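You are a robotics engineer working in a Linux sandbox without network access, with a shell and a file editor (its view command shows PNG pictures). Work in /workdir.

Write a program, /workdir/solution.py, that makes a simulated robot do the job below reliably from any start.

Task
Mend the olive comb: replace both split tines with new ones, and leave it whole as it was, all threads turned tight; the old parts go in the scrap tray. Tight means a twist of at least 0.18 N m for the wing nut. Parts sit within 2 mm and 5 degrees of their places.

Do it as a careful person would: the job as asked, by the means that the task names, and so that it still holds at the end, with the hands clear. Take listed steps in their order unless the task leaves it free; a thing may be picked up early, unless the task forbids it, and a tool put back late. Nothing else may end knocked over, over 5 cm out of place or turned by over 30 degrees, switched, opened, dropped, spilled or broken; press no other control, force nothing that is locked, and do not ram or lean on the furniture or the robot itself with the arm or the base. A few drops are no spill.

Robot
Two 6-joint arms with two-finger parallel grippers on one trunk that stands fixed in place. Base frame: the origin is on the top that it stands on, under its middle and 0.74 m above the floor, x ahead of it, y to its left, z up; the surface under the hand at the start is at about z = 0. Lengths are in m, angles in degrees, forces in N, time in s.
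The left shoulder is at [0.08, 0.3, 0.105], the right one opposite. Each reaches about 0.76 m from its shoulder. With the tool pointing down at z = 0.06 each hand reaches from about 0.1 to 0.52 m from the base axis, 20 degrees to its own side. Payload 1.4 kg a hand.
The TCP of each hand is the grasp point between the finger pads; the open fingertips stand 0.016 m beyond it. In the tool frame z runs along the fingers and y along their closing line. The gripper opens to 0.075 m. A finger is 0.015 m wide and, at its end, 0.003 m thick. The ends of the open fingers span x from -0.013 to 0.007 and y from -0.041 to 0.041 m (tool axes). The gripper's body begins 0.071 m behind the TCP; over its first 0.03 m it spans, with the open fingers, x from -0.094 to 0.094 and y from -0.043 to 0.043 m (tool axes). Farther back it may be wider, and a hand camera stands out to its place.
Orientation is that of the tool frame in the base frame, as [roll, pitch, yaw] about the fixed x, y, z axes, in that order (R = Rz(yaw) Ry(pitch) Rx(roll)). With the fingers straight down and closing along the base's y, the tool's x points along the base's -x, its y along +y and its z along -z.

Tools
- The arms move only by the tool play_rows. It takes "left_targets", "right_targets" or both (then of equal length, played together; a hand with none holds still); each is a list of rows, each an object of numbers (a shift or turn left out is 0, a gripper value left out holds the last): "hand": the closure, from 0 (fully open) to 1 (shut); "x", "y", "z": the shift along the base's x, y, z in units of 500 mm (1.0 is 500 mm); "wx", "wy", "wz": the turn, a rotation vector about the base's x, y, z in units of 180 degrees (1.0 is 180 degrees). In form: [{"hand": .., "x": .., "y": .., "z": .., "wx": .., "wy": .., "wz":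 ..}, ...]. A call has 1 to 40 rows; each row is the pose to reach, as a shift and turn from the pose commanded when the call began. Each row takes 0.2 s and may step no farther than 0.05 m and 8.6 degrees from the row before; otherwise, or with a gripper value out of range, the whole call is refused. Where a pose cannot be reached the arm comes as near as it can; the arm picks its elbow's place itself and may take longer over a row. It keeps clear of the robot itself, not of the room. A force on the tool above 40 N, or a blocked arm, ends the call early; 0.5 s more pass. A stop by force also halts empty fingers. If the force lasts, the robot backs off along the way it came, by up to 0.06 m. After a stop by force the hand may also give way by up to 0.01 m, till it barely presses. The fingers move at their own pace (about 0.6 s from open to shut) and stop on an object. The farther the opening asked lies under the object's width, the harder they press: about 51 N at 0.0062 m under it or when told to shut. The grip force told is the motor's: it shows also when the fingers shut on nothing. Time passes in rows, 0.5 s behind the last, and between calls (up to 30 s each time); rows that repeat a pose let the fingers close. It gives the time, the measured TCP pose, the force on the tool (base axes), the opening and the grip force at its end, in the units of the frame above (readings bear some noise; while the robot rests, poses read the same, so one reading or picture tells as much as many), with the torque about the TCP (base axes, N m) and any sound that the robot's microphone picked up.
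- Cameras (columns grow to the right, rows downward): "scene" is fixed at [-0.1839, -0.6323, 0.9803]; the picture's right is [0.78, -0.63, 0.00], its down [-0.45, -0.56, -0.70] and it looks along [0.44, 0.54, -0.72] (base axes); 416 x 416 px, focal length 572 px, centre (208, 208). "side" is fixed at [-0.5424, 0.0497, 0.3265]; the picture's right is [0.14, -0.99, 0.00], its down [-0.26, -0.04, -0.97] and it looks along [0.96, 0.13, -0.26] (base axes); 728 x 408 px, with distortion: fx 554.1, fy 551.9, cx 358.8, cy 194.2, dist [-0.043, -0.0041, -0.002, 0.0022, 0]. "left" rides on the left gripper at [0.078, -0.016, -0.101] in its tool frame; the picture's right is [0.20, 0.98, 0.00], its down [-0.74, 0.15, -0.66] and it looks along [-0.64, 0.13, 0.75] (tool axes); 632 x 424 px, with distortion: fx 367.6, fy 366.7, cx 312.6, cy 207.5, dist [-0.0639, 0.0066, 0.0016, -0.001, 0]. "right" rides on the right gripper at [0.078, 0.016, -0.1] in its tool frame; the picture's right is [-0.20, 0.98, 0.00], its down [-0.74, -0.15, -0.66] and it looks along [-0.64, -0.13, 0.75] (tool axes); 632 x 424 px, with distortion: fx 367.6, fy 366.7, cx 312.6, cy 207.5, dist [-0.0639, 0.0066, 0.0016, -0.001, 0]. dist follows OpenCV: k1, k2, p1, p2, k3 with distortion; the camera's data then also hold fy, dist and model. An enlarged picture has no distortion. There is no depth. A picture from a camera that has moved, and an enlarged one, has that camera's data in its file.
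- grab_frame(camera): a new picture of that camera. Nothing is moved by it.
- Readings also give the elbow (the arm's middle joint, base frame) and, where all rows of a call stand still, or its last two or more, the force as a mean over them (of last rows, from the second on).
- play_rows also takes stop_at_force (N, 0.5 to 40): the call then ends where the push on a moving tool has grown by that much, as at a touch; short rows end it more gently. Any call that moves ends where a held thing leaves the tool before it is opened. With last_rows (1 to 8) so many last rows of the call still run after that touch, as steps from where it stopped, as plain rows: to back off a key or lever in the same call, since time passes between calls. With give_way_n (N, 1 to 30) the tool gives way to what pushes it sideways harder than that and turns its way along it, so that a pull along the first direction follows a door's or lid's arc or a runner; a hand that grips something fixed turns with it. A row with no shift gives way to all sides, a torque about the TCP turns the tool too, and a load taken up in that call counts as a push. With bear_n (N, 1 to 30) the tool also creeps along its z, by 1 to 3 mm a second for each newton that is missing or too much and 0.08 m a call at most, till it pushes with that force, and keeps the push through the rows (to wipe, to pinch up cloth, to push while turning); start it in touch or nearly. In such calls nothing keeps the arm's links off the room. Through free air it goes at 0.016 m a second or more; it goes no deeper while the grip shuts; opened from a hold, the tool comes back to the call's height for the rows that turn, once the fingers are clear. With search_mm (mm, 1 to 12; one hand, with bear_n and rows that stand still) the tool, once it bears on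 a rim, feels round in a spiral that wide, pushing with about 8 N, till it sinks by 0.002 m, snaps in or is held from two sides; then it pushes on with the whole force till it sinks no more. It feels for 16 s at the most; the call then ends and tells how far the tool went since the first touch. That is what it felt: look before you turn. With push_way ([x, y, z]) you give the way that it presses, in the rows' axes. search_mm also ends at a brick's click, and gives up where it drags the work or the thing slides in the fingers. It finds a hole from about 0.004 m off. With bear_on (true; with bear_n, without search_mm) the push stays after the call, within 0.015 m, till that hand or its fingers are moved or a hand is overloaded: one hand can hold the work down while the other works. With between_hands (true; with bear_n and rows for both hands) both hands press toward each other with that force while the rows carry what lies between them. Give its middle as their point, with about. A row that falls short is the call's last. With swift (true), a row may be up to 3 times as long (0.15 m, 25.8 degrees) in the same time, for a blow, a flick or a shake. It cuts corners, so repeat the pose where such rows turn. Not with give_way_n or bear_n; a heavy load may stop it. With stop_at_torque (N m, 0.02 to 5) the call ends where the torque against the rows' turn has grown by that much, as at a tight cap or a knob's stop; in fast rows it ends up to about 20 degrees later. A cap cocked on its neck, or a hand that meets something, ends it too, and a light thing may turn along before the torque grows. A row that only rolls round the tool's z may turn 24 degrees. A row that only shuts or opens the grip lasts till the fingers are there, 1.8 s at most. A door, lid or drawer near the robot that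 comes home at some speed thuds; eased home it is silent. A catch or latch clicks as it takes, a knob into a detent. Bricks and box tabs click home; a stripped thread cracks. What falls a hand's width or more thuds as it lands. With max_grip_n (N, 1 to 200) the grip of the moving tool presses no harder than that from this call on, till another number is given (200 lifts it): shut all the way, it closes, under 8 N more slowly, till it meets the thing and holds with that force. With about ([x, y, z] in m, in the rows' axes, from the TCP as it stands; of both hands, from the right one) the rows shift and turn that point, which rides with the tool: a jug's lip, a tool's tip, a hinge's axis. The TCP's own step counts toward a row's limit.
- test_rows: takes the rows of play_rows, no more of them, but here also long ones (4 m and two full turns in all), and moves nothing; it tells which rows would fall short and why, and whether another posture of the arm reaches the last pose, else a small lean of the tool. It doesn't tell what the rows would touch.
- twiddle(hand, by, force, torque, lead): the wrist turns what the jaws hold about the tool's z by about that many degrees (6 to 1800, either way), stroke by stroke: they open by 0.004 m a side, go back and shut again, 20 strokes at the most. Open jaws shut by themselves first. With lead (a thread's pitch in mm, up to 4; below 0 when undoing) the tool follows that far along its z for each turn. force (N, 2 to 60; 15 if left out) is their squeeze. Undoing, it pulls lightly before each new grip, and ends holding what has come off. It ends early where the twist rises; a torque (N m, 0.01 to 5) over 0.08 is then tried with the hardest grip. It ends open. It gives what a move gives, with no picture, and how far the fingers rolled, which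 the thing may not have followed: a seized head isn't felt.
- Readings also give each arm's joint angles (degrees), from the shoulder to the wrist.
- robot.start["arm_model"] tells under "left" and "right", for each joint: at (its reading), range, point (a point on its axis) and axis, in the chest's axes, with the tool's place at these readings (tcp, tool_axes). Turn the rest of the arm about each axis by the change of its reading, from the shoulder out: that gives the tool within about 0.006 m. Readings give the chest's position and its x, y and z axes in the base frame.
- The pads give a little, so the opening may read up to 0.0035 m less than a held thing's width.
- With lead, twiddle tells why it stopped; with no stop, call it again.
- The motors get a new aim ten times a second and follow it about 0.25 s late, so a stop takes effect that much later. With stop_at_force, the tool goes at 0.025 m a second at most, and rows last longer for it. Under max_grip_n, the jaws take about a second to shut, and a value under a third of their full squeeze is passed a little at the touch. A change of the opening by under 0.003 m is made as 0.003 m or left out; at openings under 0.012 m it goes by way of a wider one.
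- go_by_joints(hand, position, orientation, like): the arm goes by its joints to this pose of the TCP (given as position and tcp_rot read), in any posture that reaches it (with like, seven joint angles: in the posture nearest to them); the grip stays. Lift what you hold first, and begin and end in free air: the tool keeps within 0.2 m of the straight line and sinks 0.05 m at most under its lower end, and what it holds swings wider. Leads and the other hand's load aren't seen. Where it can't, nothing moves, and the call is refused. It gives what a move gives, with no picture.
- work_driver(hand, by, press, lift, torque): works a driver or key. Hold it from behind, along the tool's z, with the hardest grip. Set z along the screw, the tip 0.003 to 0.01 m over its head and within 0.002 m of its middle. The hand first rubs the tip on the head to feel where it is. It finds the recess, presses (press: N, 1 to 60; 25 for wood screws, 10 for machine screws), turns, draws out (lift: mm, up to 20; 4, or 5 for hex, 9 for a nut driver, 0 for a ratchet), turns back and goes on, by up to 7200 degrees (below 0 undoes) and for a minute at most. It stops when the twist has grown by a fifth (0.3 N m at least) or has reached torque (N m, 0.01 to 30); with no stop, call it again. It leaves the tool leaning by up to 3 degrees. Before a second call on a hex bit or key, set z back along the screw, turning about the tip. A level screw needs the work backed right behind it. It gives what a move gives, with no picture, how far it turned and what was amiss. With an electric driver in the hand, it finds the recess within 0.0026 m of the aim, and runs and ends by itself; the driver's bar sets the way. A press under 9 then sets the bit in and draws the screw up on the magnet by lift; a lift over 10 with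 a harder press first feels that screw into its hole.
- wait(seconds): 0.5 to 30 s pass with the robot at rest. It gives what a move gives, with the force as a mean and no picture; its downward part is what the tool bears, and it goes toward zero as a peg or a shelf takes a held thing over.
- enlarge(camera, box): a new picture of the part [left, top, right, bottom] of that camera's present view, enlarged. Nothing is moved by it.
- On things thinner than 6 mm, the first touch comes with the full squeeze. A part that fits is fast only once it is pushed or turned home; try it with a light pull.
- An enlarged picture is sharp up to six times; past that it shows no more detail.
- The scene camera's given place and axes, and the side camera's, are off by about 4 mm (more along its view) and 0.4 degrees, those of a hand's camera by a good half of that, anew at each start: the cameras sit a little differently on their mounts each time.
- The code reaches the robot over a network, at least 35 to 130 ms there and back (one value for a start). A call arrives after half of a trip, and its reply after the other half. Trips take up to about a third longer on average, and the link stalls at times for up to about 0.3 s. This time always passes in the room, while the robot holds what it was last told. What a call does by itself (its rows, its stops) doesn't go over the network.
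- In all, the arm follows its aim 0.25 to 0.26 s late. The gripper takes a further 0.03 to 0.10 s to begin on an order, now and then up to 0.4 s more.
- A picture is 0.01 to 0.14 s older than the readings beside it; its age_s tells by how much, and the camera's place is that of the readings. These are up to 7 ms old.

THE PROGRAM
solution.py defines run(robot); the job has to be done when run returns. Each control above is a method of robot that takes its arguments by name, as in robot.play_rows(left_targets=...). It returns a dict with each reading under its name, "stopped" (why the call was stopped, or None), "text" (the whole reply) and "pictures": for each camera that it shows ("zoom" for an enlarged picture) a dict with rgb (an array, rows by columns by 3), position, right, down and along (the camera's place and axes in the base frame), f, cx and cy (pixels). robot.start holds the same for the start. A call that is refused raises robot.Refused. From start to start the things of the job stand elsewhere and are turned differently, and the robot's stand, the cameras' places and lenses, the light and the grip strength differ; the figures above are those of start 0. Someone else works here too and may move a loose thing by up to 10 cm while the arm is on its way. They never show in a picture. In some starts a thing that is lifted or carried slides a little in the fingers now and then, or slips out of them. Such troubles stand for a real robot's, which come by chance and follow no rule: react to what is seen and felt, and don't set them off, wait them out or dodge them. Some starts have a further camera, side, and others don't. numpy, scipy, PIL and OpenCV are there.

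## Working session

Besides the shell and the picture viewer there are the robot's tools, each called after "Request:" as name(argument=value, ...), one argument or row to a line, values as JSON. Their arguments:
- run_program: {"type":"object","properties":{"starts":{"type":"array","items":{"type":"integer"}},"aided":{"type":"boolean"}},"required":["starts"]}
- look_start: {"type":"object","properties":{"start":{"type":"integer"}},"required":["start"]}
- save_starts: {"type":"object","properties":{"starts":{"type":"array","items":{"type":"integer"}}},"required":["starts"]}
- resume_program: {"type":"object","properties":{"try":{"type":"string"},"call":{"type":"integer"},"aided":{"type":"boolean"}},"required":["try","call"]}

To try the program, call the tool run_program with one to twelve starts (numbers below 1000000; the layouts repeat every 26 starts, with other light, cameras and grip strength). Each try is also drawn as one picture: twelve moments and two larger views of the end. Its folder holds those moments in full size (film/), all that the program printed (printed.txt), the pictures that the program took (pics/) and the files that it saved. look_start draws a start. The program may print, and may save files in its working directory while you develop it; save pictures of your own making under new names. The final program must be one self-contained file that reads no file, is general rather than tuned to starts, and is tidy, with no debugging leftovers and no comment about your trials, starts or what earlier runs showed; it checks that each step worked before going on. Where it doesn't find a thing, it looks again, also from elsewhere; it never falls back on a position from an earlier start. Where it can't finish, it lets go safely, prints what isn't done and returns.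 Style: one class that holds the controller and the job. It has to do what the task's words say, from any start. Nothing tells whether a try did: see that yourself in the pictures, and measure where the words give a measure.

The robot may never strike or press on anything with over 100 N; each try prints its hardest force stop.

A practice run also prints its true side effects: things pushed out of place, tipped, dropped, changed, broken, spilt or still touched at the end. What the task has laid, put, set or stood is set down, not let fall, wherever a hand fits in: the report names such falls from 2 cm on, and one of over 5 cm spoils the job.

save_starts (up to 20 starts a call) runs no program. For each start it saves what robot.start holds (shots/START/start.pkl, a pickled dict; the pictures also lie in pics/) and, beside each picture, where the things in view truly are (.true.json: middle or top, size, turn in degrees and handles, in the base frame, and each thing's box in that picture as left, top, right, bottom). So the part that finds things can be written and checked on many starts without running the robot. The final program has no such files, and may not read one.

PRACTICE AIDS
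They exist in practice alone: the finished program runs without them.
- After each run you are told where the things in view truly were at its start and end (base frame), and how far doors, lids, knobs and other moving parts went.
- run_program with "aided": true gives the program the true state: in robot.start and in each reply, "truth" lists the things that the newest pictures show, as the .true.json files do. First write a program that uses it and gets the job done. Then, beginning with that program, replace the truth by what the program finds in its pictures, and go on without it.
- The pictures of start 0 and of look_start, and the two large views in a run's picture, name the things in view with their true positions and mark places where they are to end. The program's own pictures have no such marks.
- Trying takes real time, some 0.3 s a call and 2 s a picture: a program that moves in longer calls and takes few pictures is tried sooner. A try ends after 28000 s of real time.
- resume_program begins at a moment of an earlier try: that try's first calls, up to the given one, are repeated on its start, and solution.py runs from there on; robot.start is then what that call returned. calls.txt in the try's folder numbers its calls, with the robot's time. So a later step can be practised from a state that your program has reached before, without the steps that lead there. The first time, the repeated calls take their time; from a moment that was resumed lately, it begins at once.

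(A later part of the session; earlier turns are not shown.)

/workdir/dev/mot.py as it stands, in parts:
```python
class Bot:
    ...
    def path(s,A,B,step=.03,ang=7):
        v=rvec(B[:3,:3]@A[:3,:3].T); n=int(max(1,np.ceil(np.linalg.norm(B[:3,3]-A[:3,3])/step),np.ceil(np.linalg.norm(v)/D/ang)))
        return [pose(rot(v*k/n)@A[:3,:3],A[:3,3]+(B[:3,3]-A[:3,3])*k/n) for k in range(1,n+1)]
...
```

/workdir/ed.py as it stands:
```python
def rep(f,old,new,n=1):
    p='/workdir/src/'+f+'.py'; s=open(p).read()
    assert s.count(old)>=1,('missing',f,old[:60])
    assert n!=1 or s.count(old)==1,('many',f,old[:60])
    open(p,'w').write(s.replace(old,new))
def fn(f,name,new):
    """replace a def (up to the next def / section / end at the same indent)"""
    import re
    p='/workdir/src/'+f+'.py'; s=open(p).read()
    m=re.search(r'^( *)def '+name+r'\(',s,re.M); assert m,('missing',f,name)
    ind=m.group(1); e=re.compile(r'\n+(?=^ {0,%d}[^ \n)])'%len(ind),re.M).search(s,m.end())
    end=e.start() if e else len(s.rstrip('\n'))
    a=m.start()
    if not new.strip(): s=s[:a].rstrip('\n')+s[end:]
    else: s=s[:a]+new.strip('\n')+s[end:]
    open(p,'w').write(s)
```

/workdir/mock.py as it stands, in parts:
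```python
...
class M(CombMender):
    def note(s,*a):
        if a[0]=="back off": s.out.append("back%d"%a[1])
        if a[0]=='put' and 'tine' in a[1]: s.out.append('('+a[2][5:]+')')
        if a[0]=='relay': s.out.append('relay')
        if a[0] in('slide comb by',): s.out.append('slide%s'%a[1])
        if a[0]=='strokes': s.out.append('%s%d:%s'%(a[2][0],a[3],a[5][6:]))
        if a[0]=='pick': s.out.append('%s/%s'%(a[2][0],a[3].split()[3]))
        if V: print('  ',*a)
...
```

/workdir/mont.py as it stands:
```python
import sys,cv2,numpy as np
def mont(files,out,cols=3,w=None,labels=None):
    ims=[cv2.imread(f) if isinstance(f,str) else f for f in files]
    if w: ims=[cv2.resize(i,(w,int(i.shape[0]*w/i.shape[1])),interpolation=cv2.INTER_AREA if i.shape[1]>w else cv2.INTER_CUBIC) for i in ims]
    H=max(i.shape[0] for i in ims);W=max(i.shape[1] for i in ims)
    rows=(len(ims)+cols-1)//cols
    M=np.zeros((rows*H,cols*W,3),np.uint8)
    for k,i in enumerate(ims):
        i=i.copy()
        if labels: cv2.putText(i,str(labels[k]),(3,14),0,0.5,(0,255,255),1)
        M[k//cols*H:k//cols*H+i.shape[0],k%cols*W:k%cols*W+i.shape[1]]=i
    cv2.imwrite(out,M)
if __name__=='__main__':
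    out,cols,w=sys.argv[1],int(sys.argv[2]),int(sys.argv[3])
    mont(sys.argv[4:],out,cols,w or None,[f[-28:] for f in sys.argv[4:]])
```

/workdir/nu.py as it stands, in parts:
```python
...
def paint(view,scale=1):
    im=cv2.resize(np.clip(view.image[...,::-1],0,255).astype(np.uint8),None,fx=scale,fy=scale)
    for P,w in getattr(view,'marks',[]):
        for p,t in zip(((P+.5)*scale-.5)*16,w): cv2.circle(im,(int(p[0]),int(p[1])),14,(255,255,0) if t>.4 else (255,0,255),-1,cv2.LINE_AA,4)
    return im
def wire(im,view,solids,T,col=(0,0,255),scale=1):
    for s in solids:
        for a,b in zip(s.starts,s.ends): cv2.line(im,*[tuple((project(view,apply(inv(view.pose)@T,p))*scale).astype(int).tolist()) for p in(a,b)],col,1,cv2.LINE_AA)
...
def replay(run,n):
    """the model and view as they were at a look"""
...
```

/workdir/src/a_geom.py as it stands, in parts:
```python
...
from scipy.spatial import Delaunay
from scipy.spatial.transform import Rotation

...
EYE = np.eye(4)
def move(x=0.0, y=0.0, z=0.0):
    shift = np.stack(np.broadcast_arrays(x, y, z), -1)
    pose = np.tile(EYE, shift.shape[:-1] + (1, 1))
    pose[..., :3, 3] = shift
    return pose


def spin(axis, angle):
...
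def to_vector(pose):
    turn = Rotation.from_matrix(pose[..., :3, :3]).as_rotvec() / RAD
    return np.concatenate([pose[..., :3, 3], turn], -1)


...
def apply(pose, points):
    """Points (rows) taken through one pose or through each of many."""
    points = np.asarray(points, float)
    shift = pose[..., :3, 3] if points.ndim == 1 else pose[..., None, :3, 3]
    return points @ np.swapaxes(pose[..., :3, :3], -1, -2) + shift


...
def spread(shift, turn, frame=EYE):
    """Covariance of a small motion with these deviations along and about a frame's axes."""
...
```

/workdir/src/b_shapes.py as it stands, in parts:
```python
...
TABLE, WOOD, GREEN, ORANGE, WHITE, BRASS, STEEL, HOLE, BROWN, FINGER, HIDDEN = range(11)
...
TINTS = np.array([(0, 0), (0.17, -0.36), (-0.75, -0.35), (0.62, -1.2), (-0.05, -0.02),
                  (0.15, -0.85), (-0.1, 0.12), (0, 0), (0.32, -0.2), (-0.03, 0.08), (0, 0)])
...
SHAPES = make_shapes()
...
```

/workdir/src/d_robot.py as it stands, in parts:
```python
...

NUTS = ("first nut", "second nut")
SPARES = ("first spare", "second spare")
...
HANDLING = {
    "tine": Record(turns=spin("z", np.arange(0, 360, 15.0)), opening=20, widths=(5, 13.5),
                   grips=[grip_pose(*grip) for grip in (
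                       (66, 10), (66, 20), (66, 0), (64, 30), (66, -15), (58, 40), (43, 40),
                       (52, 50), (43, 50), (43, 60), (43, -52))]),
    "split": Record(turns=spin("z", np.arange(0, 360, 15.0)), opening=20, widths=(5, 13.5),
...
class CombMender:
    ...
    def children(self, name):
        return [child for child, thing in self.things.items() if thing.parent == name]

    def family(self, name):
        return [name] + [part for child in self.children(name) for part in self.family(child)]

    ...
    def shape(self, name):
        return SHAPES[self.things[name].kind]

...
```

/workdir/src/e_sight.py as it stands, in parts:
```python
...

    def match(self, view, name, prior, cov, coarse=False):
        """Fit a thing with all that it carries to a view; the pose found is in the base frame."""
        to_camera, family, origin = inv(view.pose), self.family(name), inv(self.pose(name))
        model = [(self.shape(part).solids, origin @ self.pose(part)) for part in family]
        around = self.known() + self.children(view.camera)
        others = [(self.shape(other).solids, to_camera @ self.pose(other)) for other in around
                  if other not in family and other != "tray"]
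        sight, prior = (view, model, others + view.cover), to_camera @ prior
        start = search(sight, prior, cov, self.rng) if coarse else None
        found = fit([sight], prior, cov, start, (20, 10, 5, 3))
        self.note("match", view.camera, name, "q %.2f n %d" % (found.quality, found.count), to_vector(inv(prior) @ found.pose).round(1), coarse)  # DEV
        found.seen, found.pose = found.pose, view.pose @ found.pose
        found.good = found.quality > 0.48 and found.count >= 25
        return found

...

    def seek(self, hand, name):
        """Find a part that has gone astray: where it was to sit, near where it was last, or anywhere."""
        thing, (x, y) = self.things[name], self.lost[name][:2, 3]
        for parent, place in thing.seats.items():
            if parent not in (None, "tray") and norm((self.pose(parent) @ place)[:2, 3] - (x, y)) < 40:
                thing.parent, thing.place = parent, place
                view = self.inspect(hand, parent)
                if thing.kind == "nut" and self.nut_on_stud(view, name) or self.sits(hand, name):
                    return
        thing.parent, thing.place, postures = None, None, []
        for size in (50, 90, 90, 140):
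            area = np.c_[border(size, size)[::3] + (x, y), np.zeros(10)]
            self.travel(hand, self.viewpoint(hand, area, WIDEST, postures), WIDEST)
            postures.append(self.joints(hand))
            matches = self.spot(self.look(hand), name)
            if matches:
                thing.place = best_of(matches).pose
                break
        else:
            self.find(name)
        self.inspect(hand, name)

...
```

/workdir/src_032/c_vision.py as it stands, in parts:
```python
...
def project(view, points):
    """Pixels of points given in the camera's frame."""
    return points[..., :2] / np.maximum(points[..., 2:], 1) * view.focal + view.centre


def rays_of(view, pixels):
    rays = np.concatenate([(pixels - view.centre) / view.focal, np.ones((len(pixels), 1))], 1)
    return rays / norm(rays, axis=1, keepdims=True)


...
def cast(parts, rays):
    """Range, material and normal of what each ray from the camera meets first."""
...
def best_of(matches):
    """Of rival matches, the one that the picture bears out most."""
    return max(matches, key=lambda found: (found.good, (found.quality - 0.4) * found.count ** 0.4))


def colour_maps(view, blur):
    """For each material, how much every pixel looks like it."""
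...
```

View /workdir/v/a.png

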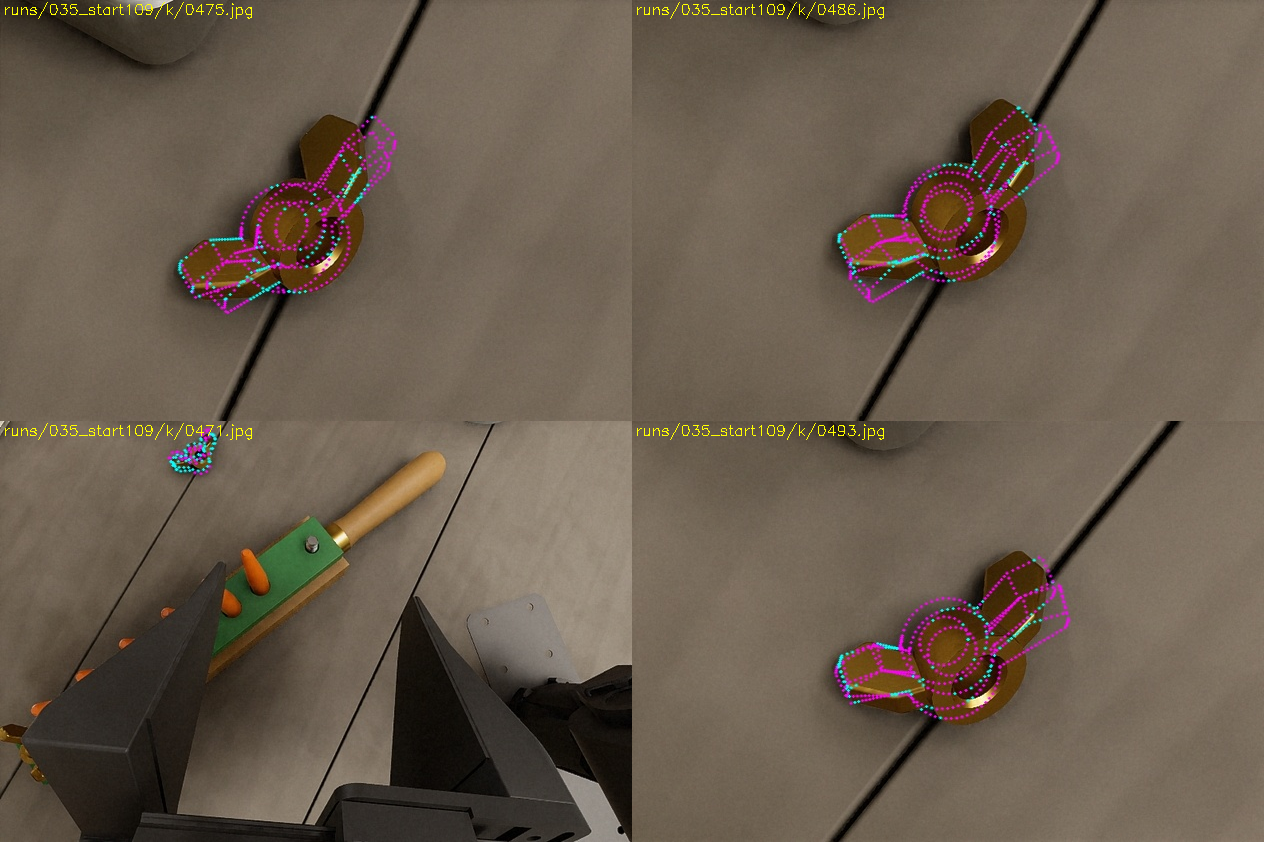

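```bash
cd /workdir && cp -r src src_035 && cat nu.py mock.py
```

```text
import pickle,json,time,sys
exec(''.join(open('/workdir/src/%s.py'%f).read() for f in('a_geom','b_shapes','c_vision','d_robot','e_sight','f_job')))
from mont import mont
np.set_printoptions(precision=2,suppress=True,linewidth=200)
def paint(view,scale=1):
    im=cv2.resize(np.clip(view.image[...,::-1],0,255).astype(np.uint8),None,fx=scale,fy=scale)
    for P,w in getattr(view,'marks',[]):
        for p,t in zip(((P+.5)*scale-.5)*16,w): cv2.circle(im,(int(p[0]),int(p[1])),14,(255,255,0) if t>.4 else (255,0,255),-1,cv2.LINE_AA,4)
    return im
def wire(im,view,solids,T,col=(0,0,255),scale=1):
    for s in solids:
        for a,b in zip(s.starts,s.ends): cv2.line(im,*[tuple((project(view,apply(inv(view.pose)@T,p))*scale).astype(int).tolist()) for p in(a,b)],col,1,cv2.LINE_AA)
def truth(s):
    t=json.load(open(f'/workdir/shots/{s}/pics/000_scene.true.json'))['things']; o={}
    P=lambda x:planar(x['centre'][0]*1000,x['centre'][1]*1000,x['yaw'])
    for x in t:
        if 'centre' in x:
            k={'keeper bar':'comb','scrap tray':'tray','leaflet':'leaflet'}.get(x['name'])
            if k: o[k]=P(x)
    o['block']=flatten(np.mean([P(x) for x in t if x['name']=='tine' and abs(x['centre'][2]-.054)<.002],0)); return o
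def offline(s):
    m=CombMender(Record(start=pickle.load(open(f'/workdir/shots/{s}/start.pkl','rb')))); m.note=lambda *a:None
    for k,T in truth(s).items(): m.things[k].place=T
    return m
import glob
def replay(run,n):
    """the model and view as they were at a look"""
    d,=glob.glob(f'/workdir/runs/{run}'); k=pickle.load(open(f'{d}/k/{n:04d}.pkl','rb')); s=int(d.split('start')[-1])
    m=CombMender(Record(start=pickle.load(open(f'/workdir/shots/{s%26}/start.pkl','rb')))); m.note=lambda *a:None; m.keep=lambda v:None
    for a,b in k['things'].items(): m.things[a].__dict__.update(b.__dict__)
    m.arms,m.state=k['arms'],k['state']; cam=k['camera']; m.truth=k['truth']
    pic=dict(k['pic'],rgb=cv2.imdecode(k['pic']['rgb'],1)); m.robot.enlarge=lambda **a:{'pictures':{'zoom':pic}}; m.whites[cam]=k['white']
    return m,m.look(cam)
from nu import *
import traceback
class Fake:
    class Refused(Exception): pass
    def __init__(s,st):
        s.start=pickle.load(open(f'/workdir/shots/{st}/start.pkl','rb')); s.st=dict(s.start); s.t=0; s.cmd={}; s.worst=(99,)
    def set(s,h,T):
        s.cmd[h]=T; s.st=dict(s.st); s.st[h+'_position']=T[:3,3]/1000; s.st[h+'_tcp_rot']=Rotation.from_matrix(T[:3,:3]).as_euler('xyz',True); s.st.update(stopped=None,text='',time_s=s.t)
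    def go_by_joints(s,hand,position,orientation,like): s.t+=1; s.set(hand,s.m.reading(hand)); return s.st
    def play_rows(s,swift=False,**k):
        (key,rows),=k.items(); h=key.split('_')[0]; C=s.cmd[h]; P=[C]
        for r in rows:
            T=from_vector([0,0,0,r['wx']*180,r['wy']*180,r['wz']*180])@C; T[:3,3]=C[:3,3]+500*np.array([r['x'],r['y'],r['z']]); d=difference(P[-1],T); P.append(T)
            if norm(d[:3])>(150 if swift else 50) or norm(d[3:])>(25.8 if swift else 8.6): raise Exception('step too long %s'%d)
            if 'hand' in r: s.st[h+'_gripper_width']=(1-r['hand'])*.075 or s.shut
        q=inverse(BASES[h],np.array(P[1:])); room=joint_room(q).min()
        if room<-.3: print('   LIMIT',s.m.title,room.round(1),q[joint_room(q).argmin()])
        s.t+=.2*len(rows)+.6; s.set(h,P[-1]); return s.st
class M(CombMender):
    def note(s,*a):
        if a[0]=="back off": s.out.append("back%d"%a[1])
        if a[0]=='put' and 'tine' in a[1]: s.out.append('('+a[2][5:]+')')
        if a[0]=='relay': s.out.append('relay')
        if a[0] in('slide comb by',): s.out.append('slide%s'%a[1])
        if a[0]=='strokes': s.out.append('%s%d:%s'%(a[2][0],a[3],a[5][6:]))
        if a[0]=='pick': s.out.append('%s/%s'%(a[2][0],a[3].split()[3]))
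        if V: print('  ',*a)
    def checkpoint(s,t): s.title=t
    def keep(s,v): pass
    def find(s,*n):
        for k,T in truth(s.n).items(): s.things[k].place=T
    def calibrate(s,h):
        av=[]
        for i in range(5): s.travel(h,s.viewpoint(h,s.landmarks('comb'),75,av),75); av.append(s.joints(h))
        o=np.random.default_rng(SEED*1000+s.n*2+(h=='left')).normal(0,[.5,.5,.7,2.4,1.2,2.7]); s.arms[h].offsets=o; s.arms[h].base=true_base(h,o)
        s.arms[h].calibrated=True; s.orange={'tine 2':[0],'tine 5':[0],'tine 1':[1]}
    def see(s,h,n): return 1
    def see_held(s,h): pass
    def nut_on_stud(s,v,n): return 1
    def grips(s,h,n): s.robot.shut=np.mean(HANDLING[s.things[n].kind].widths)/1000+.001; s.grip(h,0); return 1
    def slide_comb(s,g): s.robot.shut=.047; CombMender.slide_comb(s,g)
    def comes_off(s,h,n,p):
        if s.things[n].place[2,3]>49.5: s.attach(n,h,s.pose(n)); s.slide(h,move(z=11)@p); return True
    def tighten(s,h,n,st,a):
        s.turn(h,n,st,a,180); return s.things[n].place[2,3]<41.7
    def plug_in(s,h,place): s.slide(h,s.tool_for(h,s.pose('comb')@place)); return 1
    slip_on=plug_in
    def sits(s,h,n): return 1
    def hover(s,h,p,t): s.slide(h,s.tool_for(h,s.pose('comb')@p)); return 0
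    def route(s,h,g,o):
        try: return CombMender.route(s,h,g,o)
        except RuntimeError:
            e=np.array([s.joints(h),g]); print('   ROUTE',s.title,e,s.clearance(h,e,o),s.clearance(h,e,o,(),False),s.tool(h,e)[:,:3,3],o); pickle.dump((s.things,s.arms,s.state,h,g,o),open('/tmp/route.pkl','wb')); raise
    def choose(s,h,P,c,*a,**k):
        r=CombMender.choose(s,h,P,c,*a,**k)
        if r[0] is None and V and sys._getframe(1).f_code.co_name=='bring':
            q=s.posture(h,P); ok=s.room(h,q)>1.5; print('   bring',len(P),ok.sum(),np.sort(s.clearance(h,q[ok],a[1],(),False))[-5:] if ok.any() else '')
        return r
    def command(s,h,j,o=None):
        r=joint_room(j-s.arms[h].offsets).min()
        if r<-1.5 and sys._getframe(3).f_code.co_name!='turn': s.out.append('CLIP%.0f:%s'%(r,sys._getframe(2).f_code.co_name))
        CombMender.command(s,h,j,o)
    def play(s,h,*a,**k):
        s.arms[h].lag=np.full(6,1e-3); s.arms[h].sag=np.zeros(6); CombMender.play(s,h,*a,**k)
    def park(s,h,*a):
        CombMender.park(s,h,*a)
        if V or len(s.out)<1: s.out.append('P%s%s'%(h[0],s.pose(h)[:2,3].round().astype(int)))
    def trouble(s):
        s.nr+=1; s.out.append('TROUBLE:'+str(sys.exc_info()[1]))
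        if V: print(traceback.format_exc()[-0:].count('line'))
        if s.nr>3: print(s.n,*s.out,'FAILED',s.title); sys.exit()
V='v' in sys.argv
import os
SEED=int(os.environ.get('SEED',0))
for n in ([int(a) for a in sys.argv[1:] if a!='v'] or range(26)):
    r=Fake(n); m=r.m=M(r); m.n=n; m.out=[]; m.nr=0; t0=time.time(); m.mend()
    print(n,*m.out,'sim %.0f cpu %.0f'%(r.t,time.time()-t0),flush=True)
```

```bash
cd /workdir && cat >> src/c_vision.py <<'E'


def colour_layer(view, parts, material):
    """For every third pixel, how much it shows a material rather than the known parts behind it.

    Also gives the range beyond which it tells nothing.
    """
    y, x = np.mgrid[1:view.size[1]:3, 1:view.size[0]:3]
    reach, known, _ = cast(parts, rays_of(view, np.c_[x.ravel(), y.ravel()]))
    reach, known = reach.reshape(x.shape), known.reshape(x.shape)
    contrast = TINTS[material] - TINTS[known]
    share = (((view.features[y, x, :2] - TINTS[known]) * contrast).sum(2)
             / (contrast ** 2).sum(2).clip(0.05))
    unlike = np.where(known == TABLE, 1, np.clip(2.5 * share - 0.75, 0, 1))
    alike = cv2.dilate(np.uint8((known == material) | (view.shown[y, x] == 0)), None)
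    colour = cv2.GaussianBlur(colour_maps(view, 1.5)[material][y, x] * unlike, (0, 0), 1)
    return colour, np.where(alike, 0, reach + 4)


def trace(sights, solids, rest, rng):
    """Poses in which a part that lies anyhow fills the pixels of its colour in all the sights.

    Sights are pairs of a view and the known parts in it; in the pose rest, the part lies along x.
    """
    material = solids[0].material
    layers = [(view, *colour_layer(view, parts, material)) for view, parts in sights]
    points = np.vstack([rng.dirichlet(np.full(len(solid.starts), 2 / len(solid.starts)),
                                      int(2.2 * solid.radius ** 0.75)) @ solid.starts
                        for solid in solids if solid.material == material])
    centred = move(*-apply(rest, points).mean(0)) @ rest

    def poses(tries):
        x, y, z, yaw, pitch, roll = tries.T
        return move(x, y, z) @ spin("z", yaw) @ spin("y", pitch) @ spin("x", roll) @ centred

    def scores(tries):
        placed = apply(poses(tries), points)
        total = np.minimum(placed[..., 2].min(1), 0) / 20 - tries[:, 2] / 1500
        for view, colour, reach in layers:
            seen = apply(inv(view.pose), placed)
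            at = (project(view, seen) // 3).astype(int)
            inside = np.clip(at, 0, np.array(colour.shape[::-1]) - 1)
            x, y = np.moveaxis(inside, -1, 0)
            told = (at == inside).all(2) & (norm(seen, axis=2) < reach[y, x])
            total += np.where(told, colour[y, x], 0.3).mean(1) / len(layers)
        return total

    # Each try lays one of the part's points on the ray through a pixel of its colour.
    found, count = [], 4000
    for view, colour, reach in layers * 2:
        odds = (colour.astype(float) ** 2 * (reach > 80)).ravel() + 1e-9
        y, x = np.unravel_index(rng.choice(len(odds), count, p=odds / odds.sum()), colour.shape)
        rays = rays_of(view, np.c_[x, y] * 3 + 1) @ view.pose[:3, :3].T
        ranges = (3 + 100 * rng.random(count) ** 3 - view.pose[2, 3]) / np.minimum(rays[:, 2], -1e-3)
        tries = np.c_[np.zeros((count, 3)), rng.normal(0, [360, 25, 360], (count, 3))]
        tries[:, :3] = (view.pose[:3, 3] + ranges[:, None] * rays
                        - apply(poses(tries), rng.choice(points, (count, 1)))[:, 0])
        found.append(tries[np.argsort(-scores(tries))[:8]])
    found, turn = np.vstack(found), 300 / np.ptp(points, axis=0).max()
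    for width in np.geomspace(1.5, 0.15, 12):
        steps = rng.normal(0, [3, 3, 3, turn, turn, 15], (40, len(found), 6)) * width
        near = np.concatenate([[found], found + steps])
        merits = scores(near.reshape(-1, 6)).reshape(near.shape[:2])
        found = near[merits.argmax(0), np.arange(len(found))]
    best = []
    for pose in poses(found[np.argsort(-merits.max(0))]):
        placed = apply(pose, points)
        if all(cdist(placed, apply(other, points)).min(1).mean() > 3.5 for other in best):
            best.append(pose)
    return best[:5]
E
python3 - <<'E'
from ed import *
rep('a_geom','from scipy.spatial.transform','from scipy.spatial.distance import cdist\nfrom scipy.spatial.transform')
rep('e_sight','''        to_camera, family, origin = inv(view.pose), self.family(name), inv(self.pose(name))
        model = [(self.shape(part).solids, origin @ self.pose(part)) for part in family]
        around = self.known() + self.children(view.camera)
        others = [(self.shape(other).solids, to_camera @ self.pose(other)) for other in around
                  if other not in family and other != "tray"]
        sight, prior = (view, model, others + view.cover), to_camera @ prior
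''','''        origin = inv(self.pose(name))
        model = [(self.shape(part).solids, origin @ self.pose(part)) for part in self.family(name)]
        sight, prior = (view, model, self.surroundings(view, name)), inv(view.pose) @ prior
''')
rep('e_sight','''    def match(self, view, name, prior''','''    def surroundings(self, view, name):
        """The parts that a view may show beside a thing and what it carries."""
        others = self.known() + self.children(view.camera)
        return [(self.shape(other).solids, inv(view.pose) @ self.pose(other)) for other in others
                if other not in self.family(name) + ["tray"]] + view.cover

    def match(self, view, name, prior''')
rep('e_sight','''    def seek(self, hand, name):''','''    def track(self, views, name):
        """The match of a part that lies anyhow on which some views agree best."""
        thing, matches = self.things[name], []
        sights = [(view, self.surroundings(view, name)) for view in views]
        middle = move(*np.mean([solid.middle for solid in self.shape(name).solids], 0))
        for thing.place in trace(sights, self.shape(name).solids, HANDLING[thing.kind].rest, self.rng):
            found, fits = Record(pose=thing.place, cov=spread(3, 10, middle)), []
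            for view in views * 2:
                found = self.match(view, name, found.pose, found.cov + spread(1.5, 2, middle))
                fits.append((found.quality, found.count))
            qualities, counts = np.array(fits[len(views):]).T
            found.quality, found.count = qualities @ counts / max(counts.sum(), 1), counts.sum()
            found.good = found.quality > 0.48 and (counts >= 20).sum() > 1
            self.note("track", name, "q %.2f" % found.quality, counts, to_vector(found.pose).round())  # DEV
            matches.append(found)
        thing.place = None
        return best_of(matches)

    def seek(self, hand, name):''')
E
cat > /tmp/t1.py <<'E'
import sys; sys.path.insert(0,'/workdir')
from nu import *
HANDLING['nut'].rest=EYE
ims=[]
for ns in ((471,473),(475,486),(486,493,475),(480,482,484)):
    vs=[replay('035_start109',n) for n in ns]; m=vs[-1][0]; views=[v for _,v in vs]
    m.things['second nut'].place=None
    m.note=lambda *a: print(*a) if a[0]=='track' else None
    t=time.time(); f=m.track(views,'second nut'); print(ns,f.good,f.quality,'%.1fs'%(time.time()-t), 'axis',f.pose[:3,2], 'low',apply(f.pose,np.vstack([s.starts for s in SHAPES['nut'].solids]))[:,2].min())
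    for v in views[:2]:
        v.marks=[]; im=paint(v); wire(im,v,SHAPES['nut'].solids[2:],f.pose); ims.append(im)
cv2.imwrite('/workdir/v/a.png',np.vstack([np.hstack([cv2.resize(i,(474,318)) for i in ims[k:k+2]]) for k in (0,2,4)]))
E
python3 /tmp/t1.py
```

```text
track second nut q 0.47 [43. 47.] [266.   7.   6. -32. -51.  44.]
track second nut q 0.45 [40. 38.] [248.  12.  21. 119.  56.  90.]
track second nut q 0.43 [40. 37.] [271.  21.  20. 107.   2. -81.]
track second nut q 0.54 [44. 38.] [263.  12.  11.  -8. -70.  39.]
track second nut q 0.42 [36. 35.] [244.  14.  22. -37. 123. -26.]
(471, 473) True 0.5444601567658701 1.0s axis [-0.9  -0.25  0.36] low -1.3803949031367626
track second nut q 0.27 [208. 225.] [264.  10.   3.  13. -33.  35.]
track second nut q 0.29 [182. 199.] [255.  10.  16. -16. 146. -38.]
track second nut q 0.29 [206. 204.] [254.   5.   8. -19.  55.   4.]
track second nut q 0.31 [178. 187.] [253.   9.  22. -19. 116.  -4.]
track second nut q 0.29 [171. 183.] [273.  15.  27. 132.  15. -59.]
(475, 486) False 0.31017194528191877 1.2s axis [ 0.88  0.1  -0.46] low -4.5125533031012885
track second nut q 0.27 [237. 236. 224.] [262.  10.   4.   9. -18.  35.]
track second nut q 0.61 [217. 197. 194.] [257.  13.  14. -28. 145. -80.]
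track second nut q 0.24 [184. 180. 171.] [275.  16.  25. 141.   3. -70.]
track second nut q 0.29 [182. 178. 170.] [253.   9.  20. -20. 117. -16.]
track second nut q 0.30 [231. 229. 215.] [265.  12.   8.   8. -57.  47.]
(486, 493, 475) True 0.609286096140751 2.1s axis [ 0.33 -0.78 -0.53] low 0.0137322235652384
track second nut q 0.50 [48. 40. 34.] [ 268.   13.   10.   76.   16. -125.]
track second nut q 0.52 [42. 40. 27.] [ 255.    9.   20. -143.  -25. -103.]
track second nut q 0.49 [36. 30. 36.] [ 274.   19.   19.   91.   22. -112.]
track second nut q 0.47 [45. 32. 32.] [253.   8.  23. -23. 115.  -2.]
track second nut q 0.45 [46. 29. 31.] [252.  10.  29. -33.  98.   7.]
(480, 482, 484) True 0.5228883748099992 1.6s axis [ 0.92  0.19 -0.33] low -4.892729414545897
```

```bash
cd /workdir && python3 - <<'E'
from ed import *
fn('c_vision','trace','''
def trace(sights, solids, rest, rng):
    """Poses in which a part that lies anyhow fills the pixels of its colour in all the sights.

    Sights are pairs of a view and the known parts in it; in the pose rest, the part lies along x.
    """
    material, layers = solids[0].material, []
    points = np.vstack([rng.dirichlet(np.full(len(solid.starts), 1 / len(solid.starts)),
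                                      int(3 * solid.radius ** 0.7)) @ solid.starts
                        for solid in solids if solid.material == material])
    centred, size = move(*-apply(rest, points).mean(0)) @ rest, np.ptp(points, axis=0).max()
    for view, parts in sights:
        colour, reach = colour_layer(view, parts, material)
        odds = (colour.astype(float) ** 3 * (reach > 80)).ravel() + 1e-9
        y, x = np.unravel_index(rng.choice(len(odds), 6000, p=odds / odds.sum()), colour.shape)
        layers.append((view, colour, reach, rays_of(view, np.c_[x, y] * 3 + 1)))

    def poses(tries):
        x, y, z, yaw, pitch, roll = tries.T
        return move(x, y, z) @ spin("z", yaw) @ spin("y", pitch) @ spin("x", roll) @ centred

    def scores(tries, fine):
        """How many of the points lie on the colour and, if fine, how much of the colour on points."""
        placed = apply(poses(tries), points)
        total = len(layers) * (np.minimum(placed[..., 2].min(1) + 2, 0) / 20 - tries[:, 2] / 1500)
        for view, colour, reach, rays in layers:
            seen = apply(inv(view.pose), placed)
            at, ranges = (project(view, seen) // 3).astype(int), norm(seen, axis=2)
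            inside = np.clip(at, 0, np.array(colour.shape[::-1]) - 1)
            x, y = np.moveaxis(inside, -1, 0)
            total += np.where((at == inside).all(2) & (ranges < reach[y, x]), colour[y, x], 0.3).mean(1)
            if fine:
                nearest = (seen / ranges[..., None] @ rays[:70].T).max(1)
                apart = np.arccos(nearest.clip(max=1)) * ranges[:, :1]
                total += np.exp(-apart ** 2 / size).mean(1)
        return total

    # Each try lays one of the part's points on the ray through a pixel of its colour.
    found = []
    for view, _, _, rays in layers:
        rays, count = rays @ view.pose[:3, :3].T, len(rays)
        ranges = (3 + 100 * rng.random(count) ** 3 - view.pose[2, 3]) / np.minimum(rays[:, 2], -1e-3)
        tries = np.c_[np.zeros((count, 3)), rng.normal(0, [360, 25, 360], (count, 3))]
        tries[:, :3] = (view.pose[:3, 3] + ranges[:, None] * rays
                        - apply(poses(tries), rng.choice(points, (count, 1)))[:, 0])
        found.append(tries[np.argsort(-scores(tries, False))[:12]])
    found = np.vstack(found)
    for width in np.geomspace(1.5, 0.12, 16):
        steps = rng.normal(0, [3, 3, 3, 400 / size, 400 / size, 25], (30, len(found), 6)) * width
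        near = np.concatenate([[found], found + steps])
        merits = np.array([scores(tries, True) for tries in near])
        found = near[merits.argmax(0), np.arange(len(found))]
    best = []
    for pose in poses(found[np.argsort(-merits.max(0))]):
        placed = apply(pose, points)
        if all(cdist(placed, apply(other, points)).min(1).mean() > 0.5 * size ** 0.5 for other in best):
            best.append(pose)
    return best[:5]
''')
E
python3 /tmp/t1.py
```

```text
track second nut q 0.54 [50. 40.] [249.   6.   7. -24.  56. -12.]
track second nut q 0.54 [53. 42.] [251.   9.  13. -29.  58.  -2.]
track second nut q 0.47 [41. 35.] [269.  19.  13.   6. -76.  58.]
track second nut q 0.56 [41. 44.] [251.  10.  12. -40.  70. -13.]
track second nut q 0.54 [37. 38.] [249.  14.  18. -34. 111. -54.]
(471, 473) True 0.5571631379813501 1.4s axis [0.91 0.37 0.17] low -2.6999794878902375
track second nut q 0.32 [240. 258.] [ 253.    8.   11.  -59.   16. -164.]
track second nut q 0.60 [190. 212.] [257.  13.  14. -28. 146. -80.]
track second nut q 0.30 [181. 190.] [253.  13.  29.  -8. 113. -25.]
track second nut q 0.30 [210. 214.] [254.  10.  17.  -4.  60.  -4.]
track second nut q 0.31 [207. 219.] [ 267.   18.   27.   29. -139.   66.]
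(475, 486) True 0.6037339068110469 1.7s axis [ 0.32 -0.78 -0.54] low 0.1723182628858524
track second nut q 0.61 [209. 197. 194.] [257.  13.  14. -28. 145. -80.]
track second nut q 0.26 [188. 165. 177.] [254.  12.  29. -19. 116. -14.]
track second nut q 0.32 [244. 245. 233.] [254.   6.  -1.  54. -11. 171.]
track second nut q 0.28 [190. 186. 177.] [253.  11.  34. -19. 125.   1.]
track second nut q 0.24 [190. 184. 171.] [ 268.   19.   27.   28. -106.   55.]
(486, 493, 475) True 0.6124673746678087 2.5s axis [ 0.34 -0.78 -0.53] low 0.011976442057441972
track second nut q 0.44 [43. 39. 31.] [273.  12.   6.   2. -47.  32.]
track second nut q 0.43 [49. 45. 39.] [275.  11.  12.   5. -57.  41.]
track second nut q 0.48 [44. 40. 33.] [253.  11.  22. -11. 114. -12.]
track second nut q 0.42 [41. 37. 31.] [ 271.   17.   22.   17. -109.   28.]
track second nut q 0.45 [54. 49. 39.] [273.  17.  19.   8. -53.  33.]
(480, 482, 484) False 0.47802303168817517 2.1s axis [ 0.91 -0.07 -0.41] low -3.787403105933958
```

```bash
cd /workdir && cat > /tmp/t2.py <<'E'
import sys; sys.path.insert(0,'/workdir')
from nu import *
ims=[]
for n in (475,486,482):
    m,v=replay('035_start109',n); m.things['second nut'].place=None
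    c,r=colour_layer(v,m.surroundings(v,'second nut'),BRASS)
    v.marks=[]; a=cv2.resize(paint(v),(474,318)); b=cv2.resize(np.dstack([c*255,c*255,np.where(r<80,120,c*255)]).astype(np.uint8),(474,318)); ims.append(np.vstack([a,b]))
    print(v.white, np.median(v.features[cv2.resize(c,tuple(v.size))>.5],0))
cv2.imwrite('/workdir/v/a.png',np.hstack(ims))
E
python3 /tmp/t2.py
```

```text
[ 0.11 -0.14] [ 0.27 -0.96  4.29]
[ 0.11 -0.14] [ 0.27 -0.92  4.29]
[ 0.1  -0.13] [ 0.3  -1.01  4.47]
```

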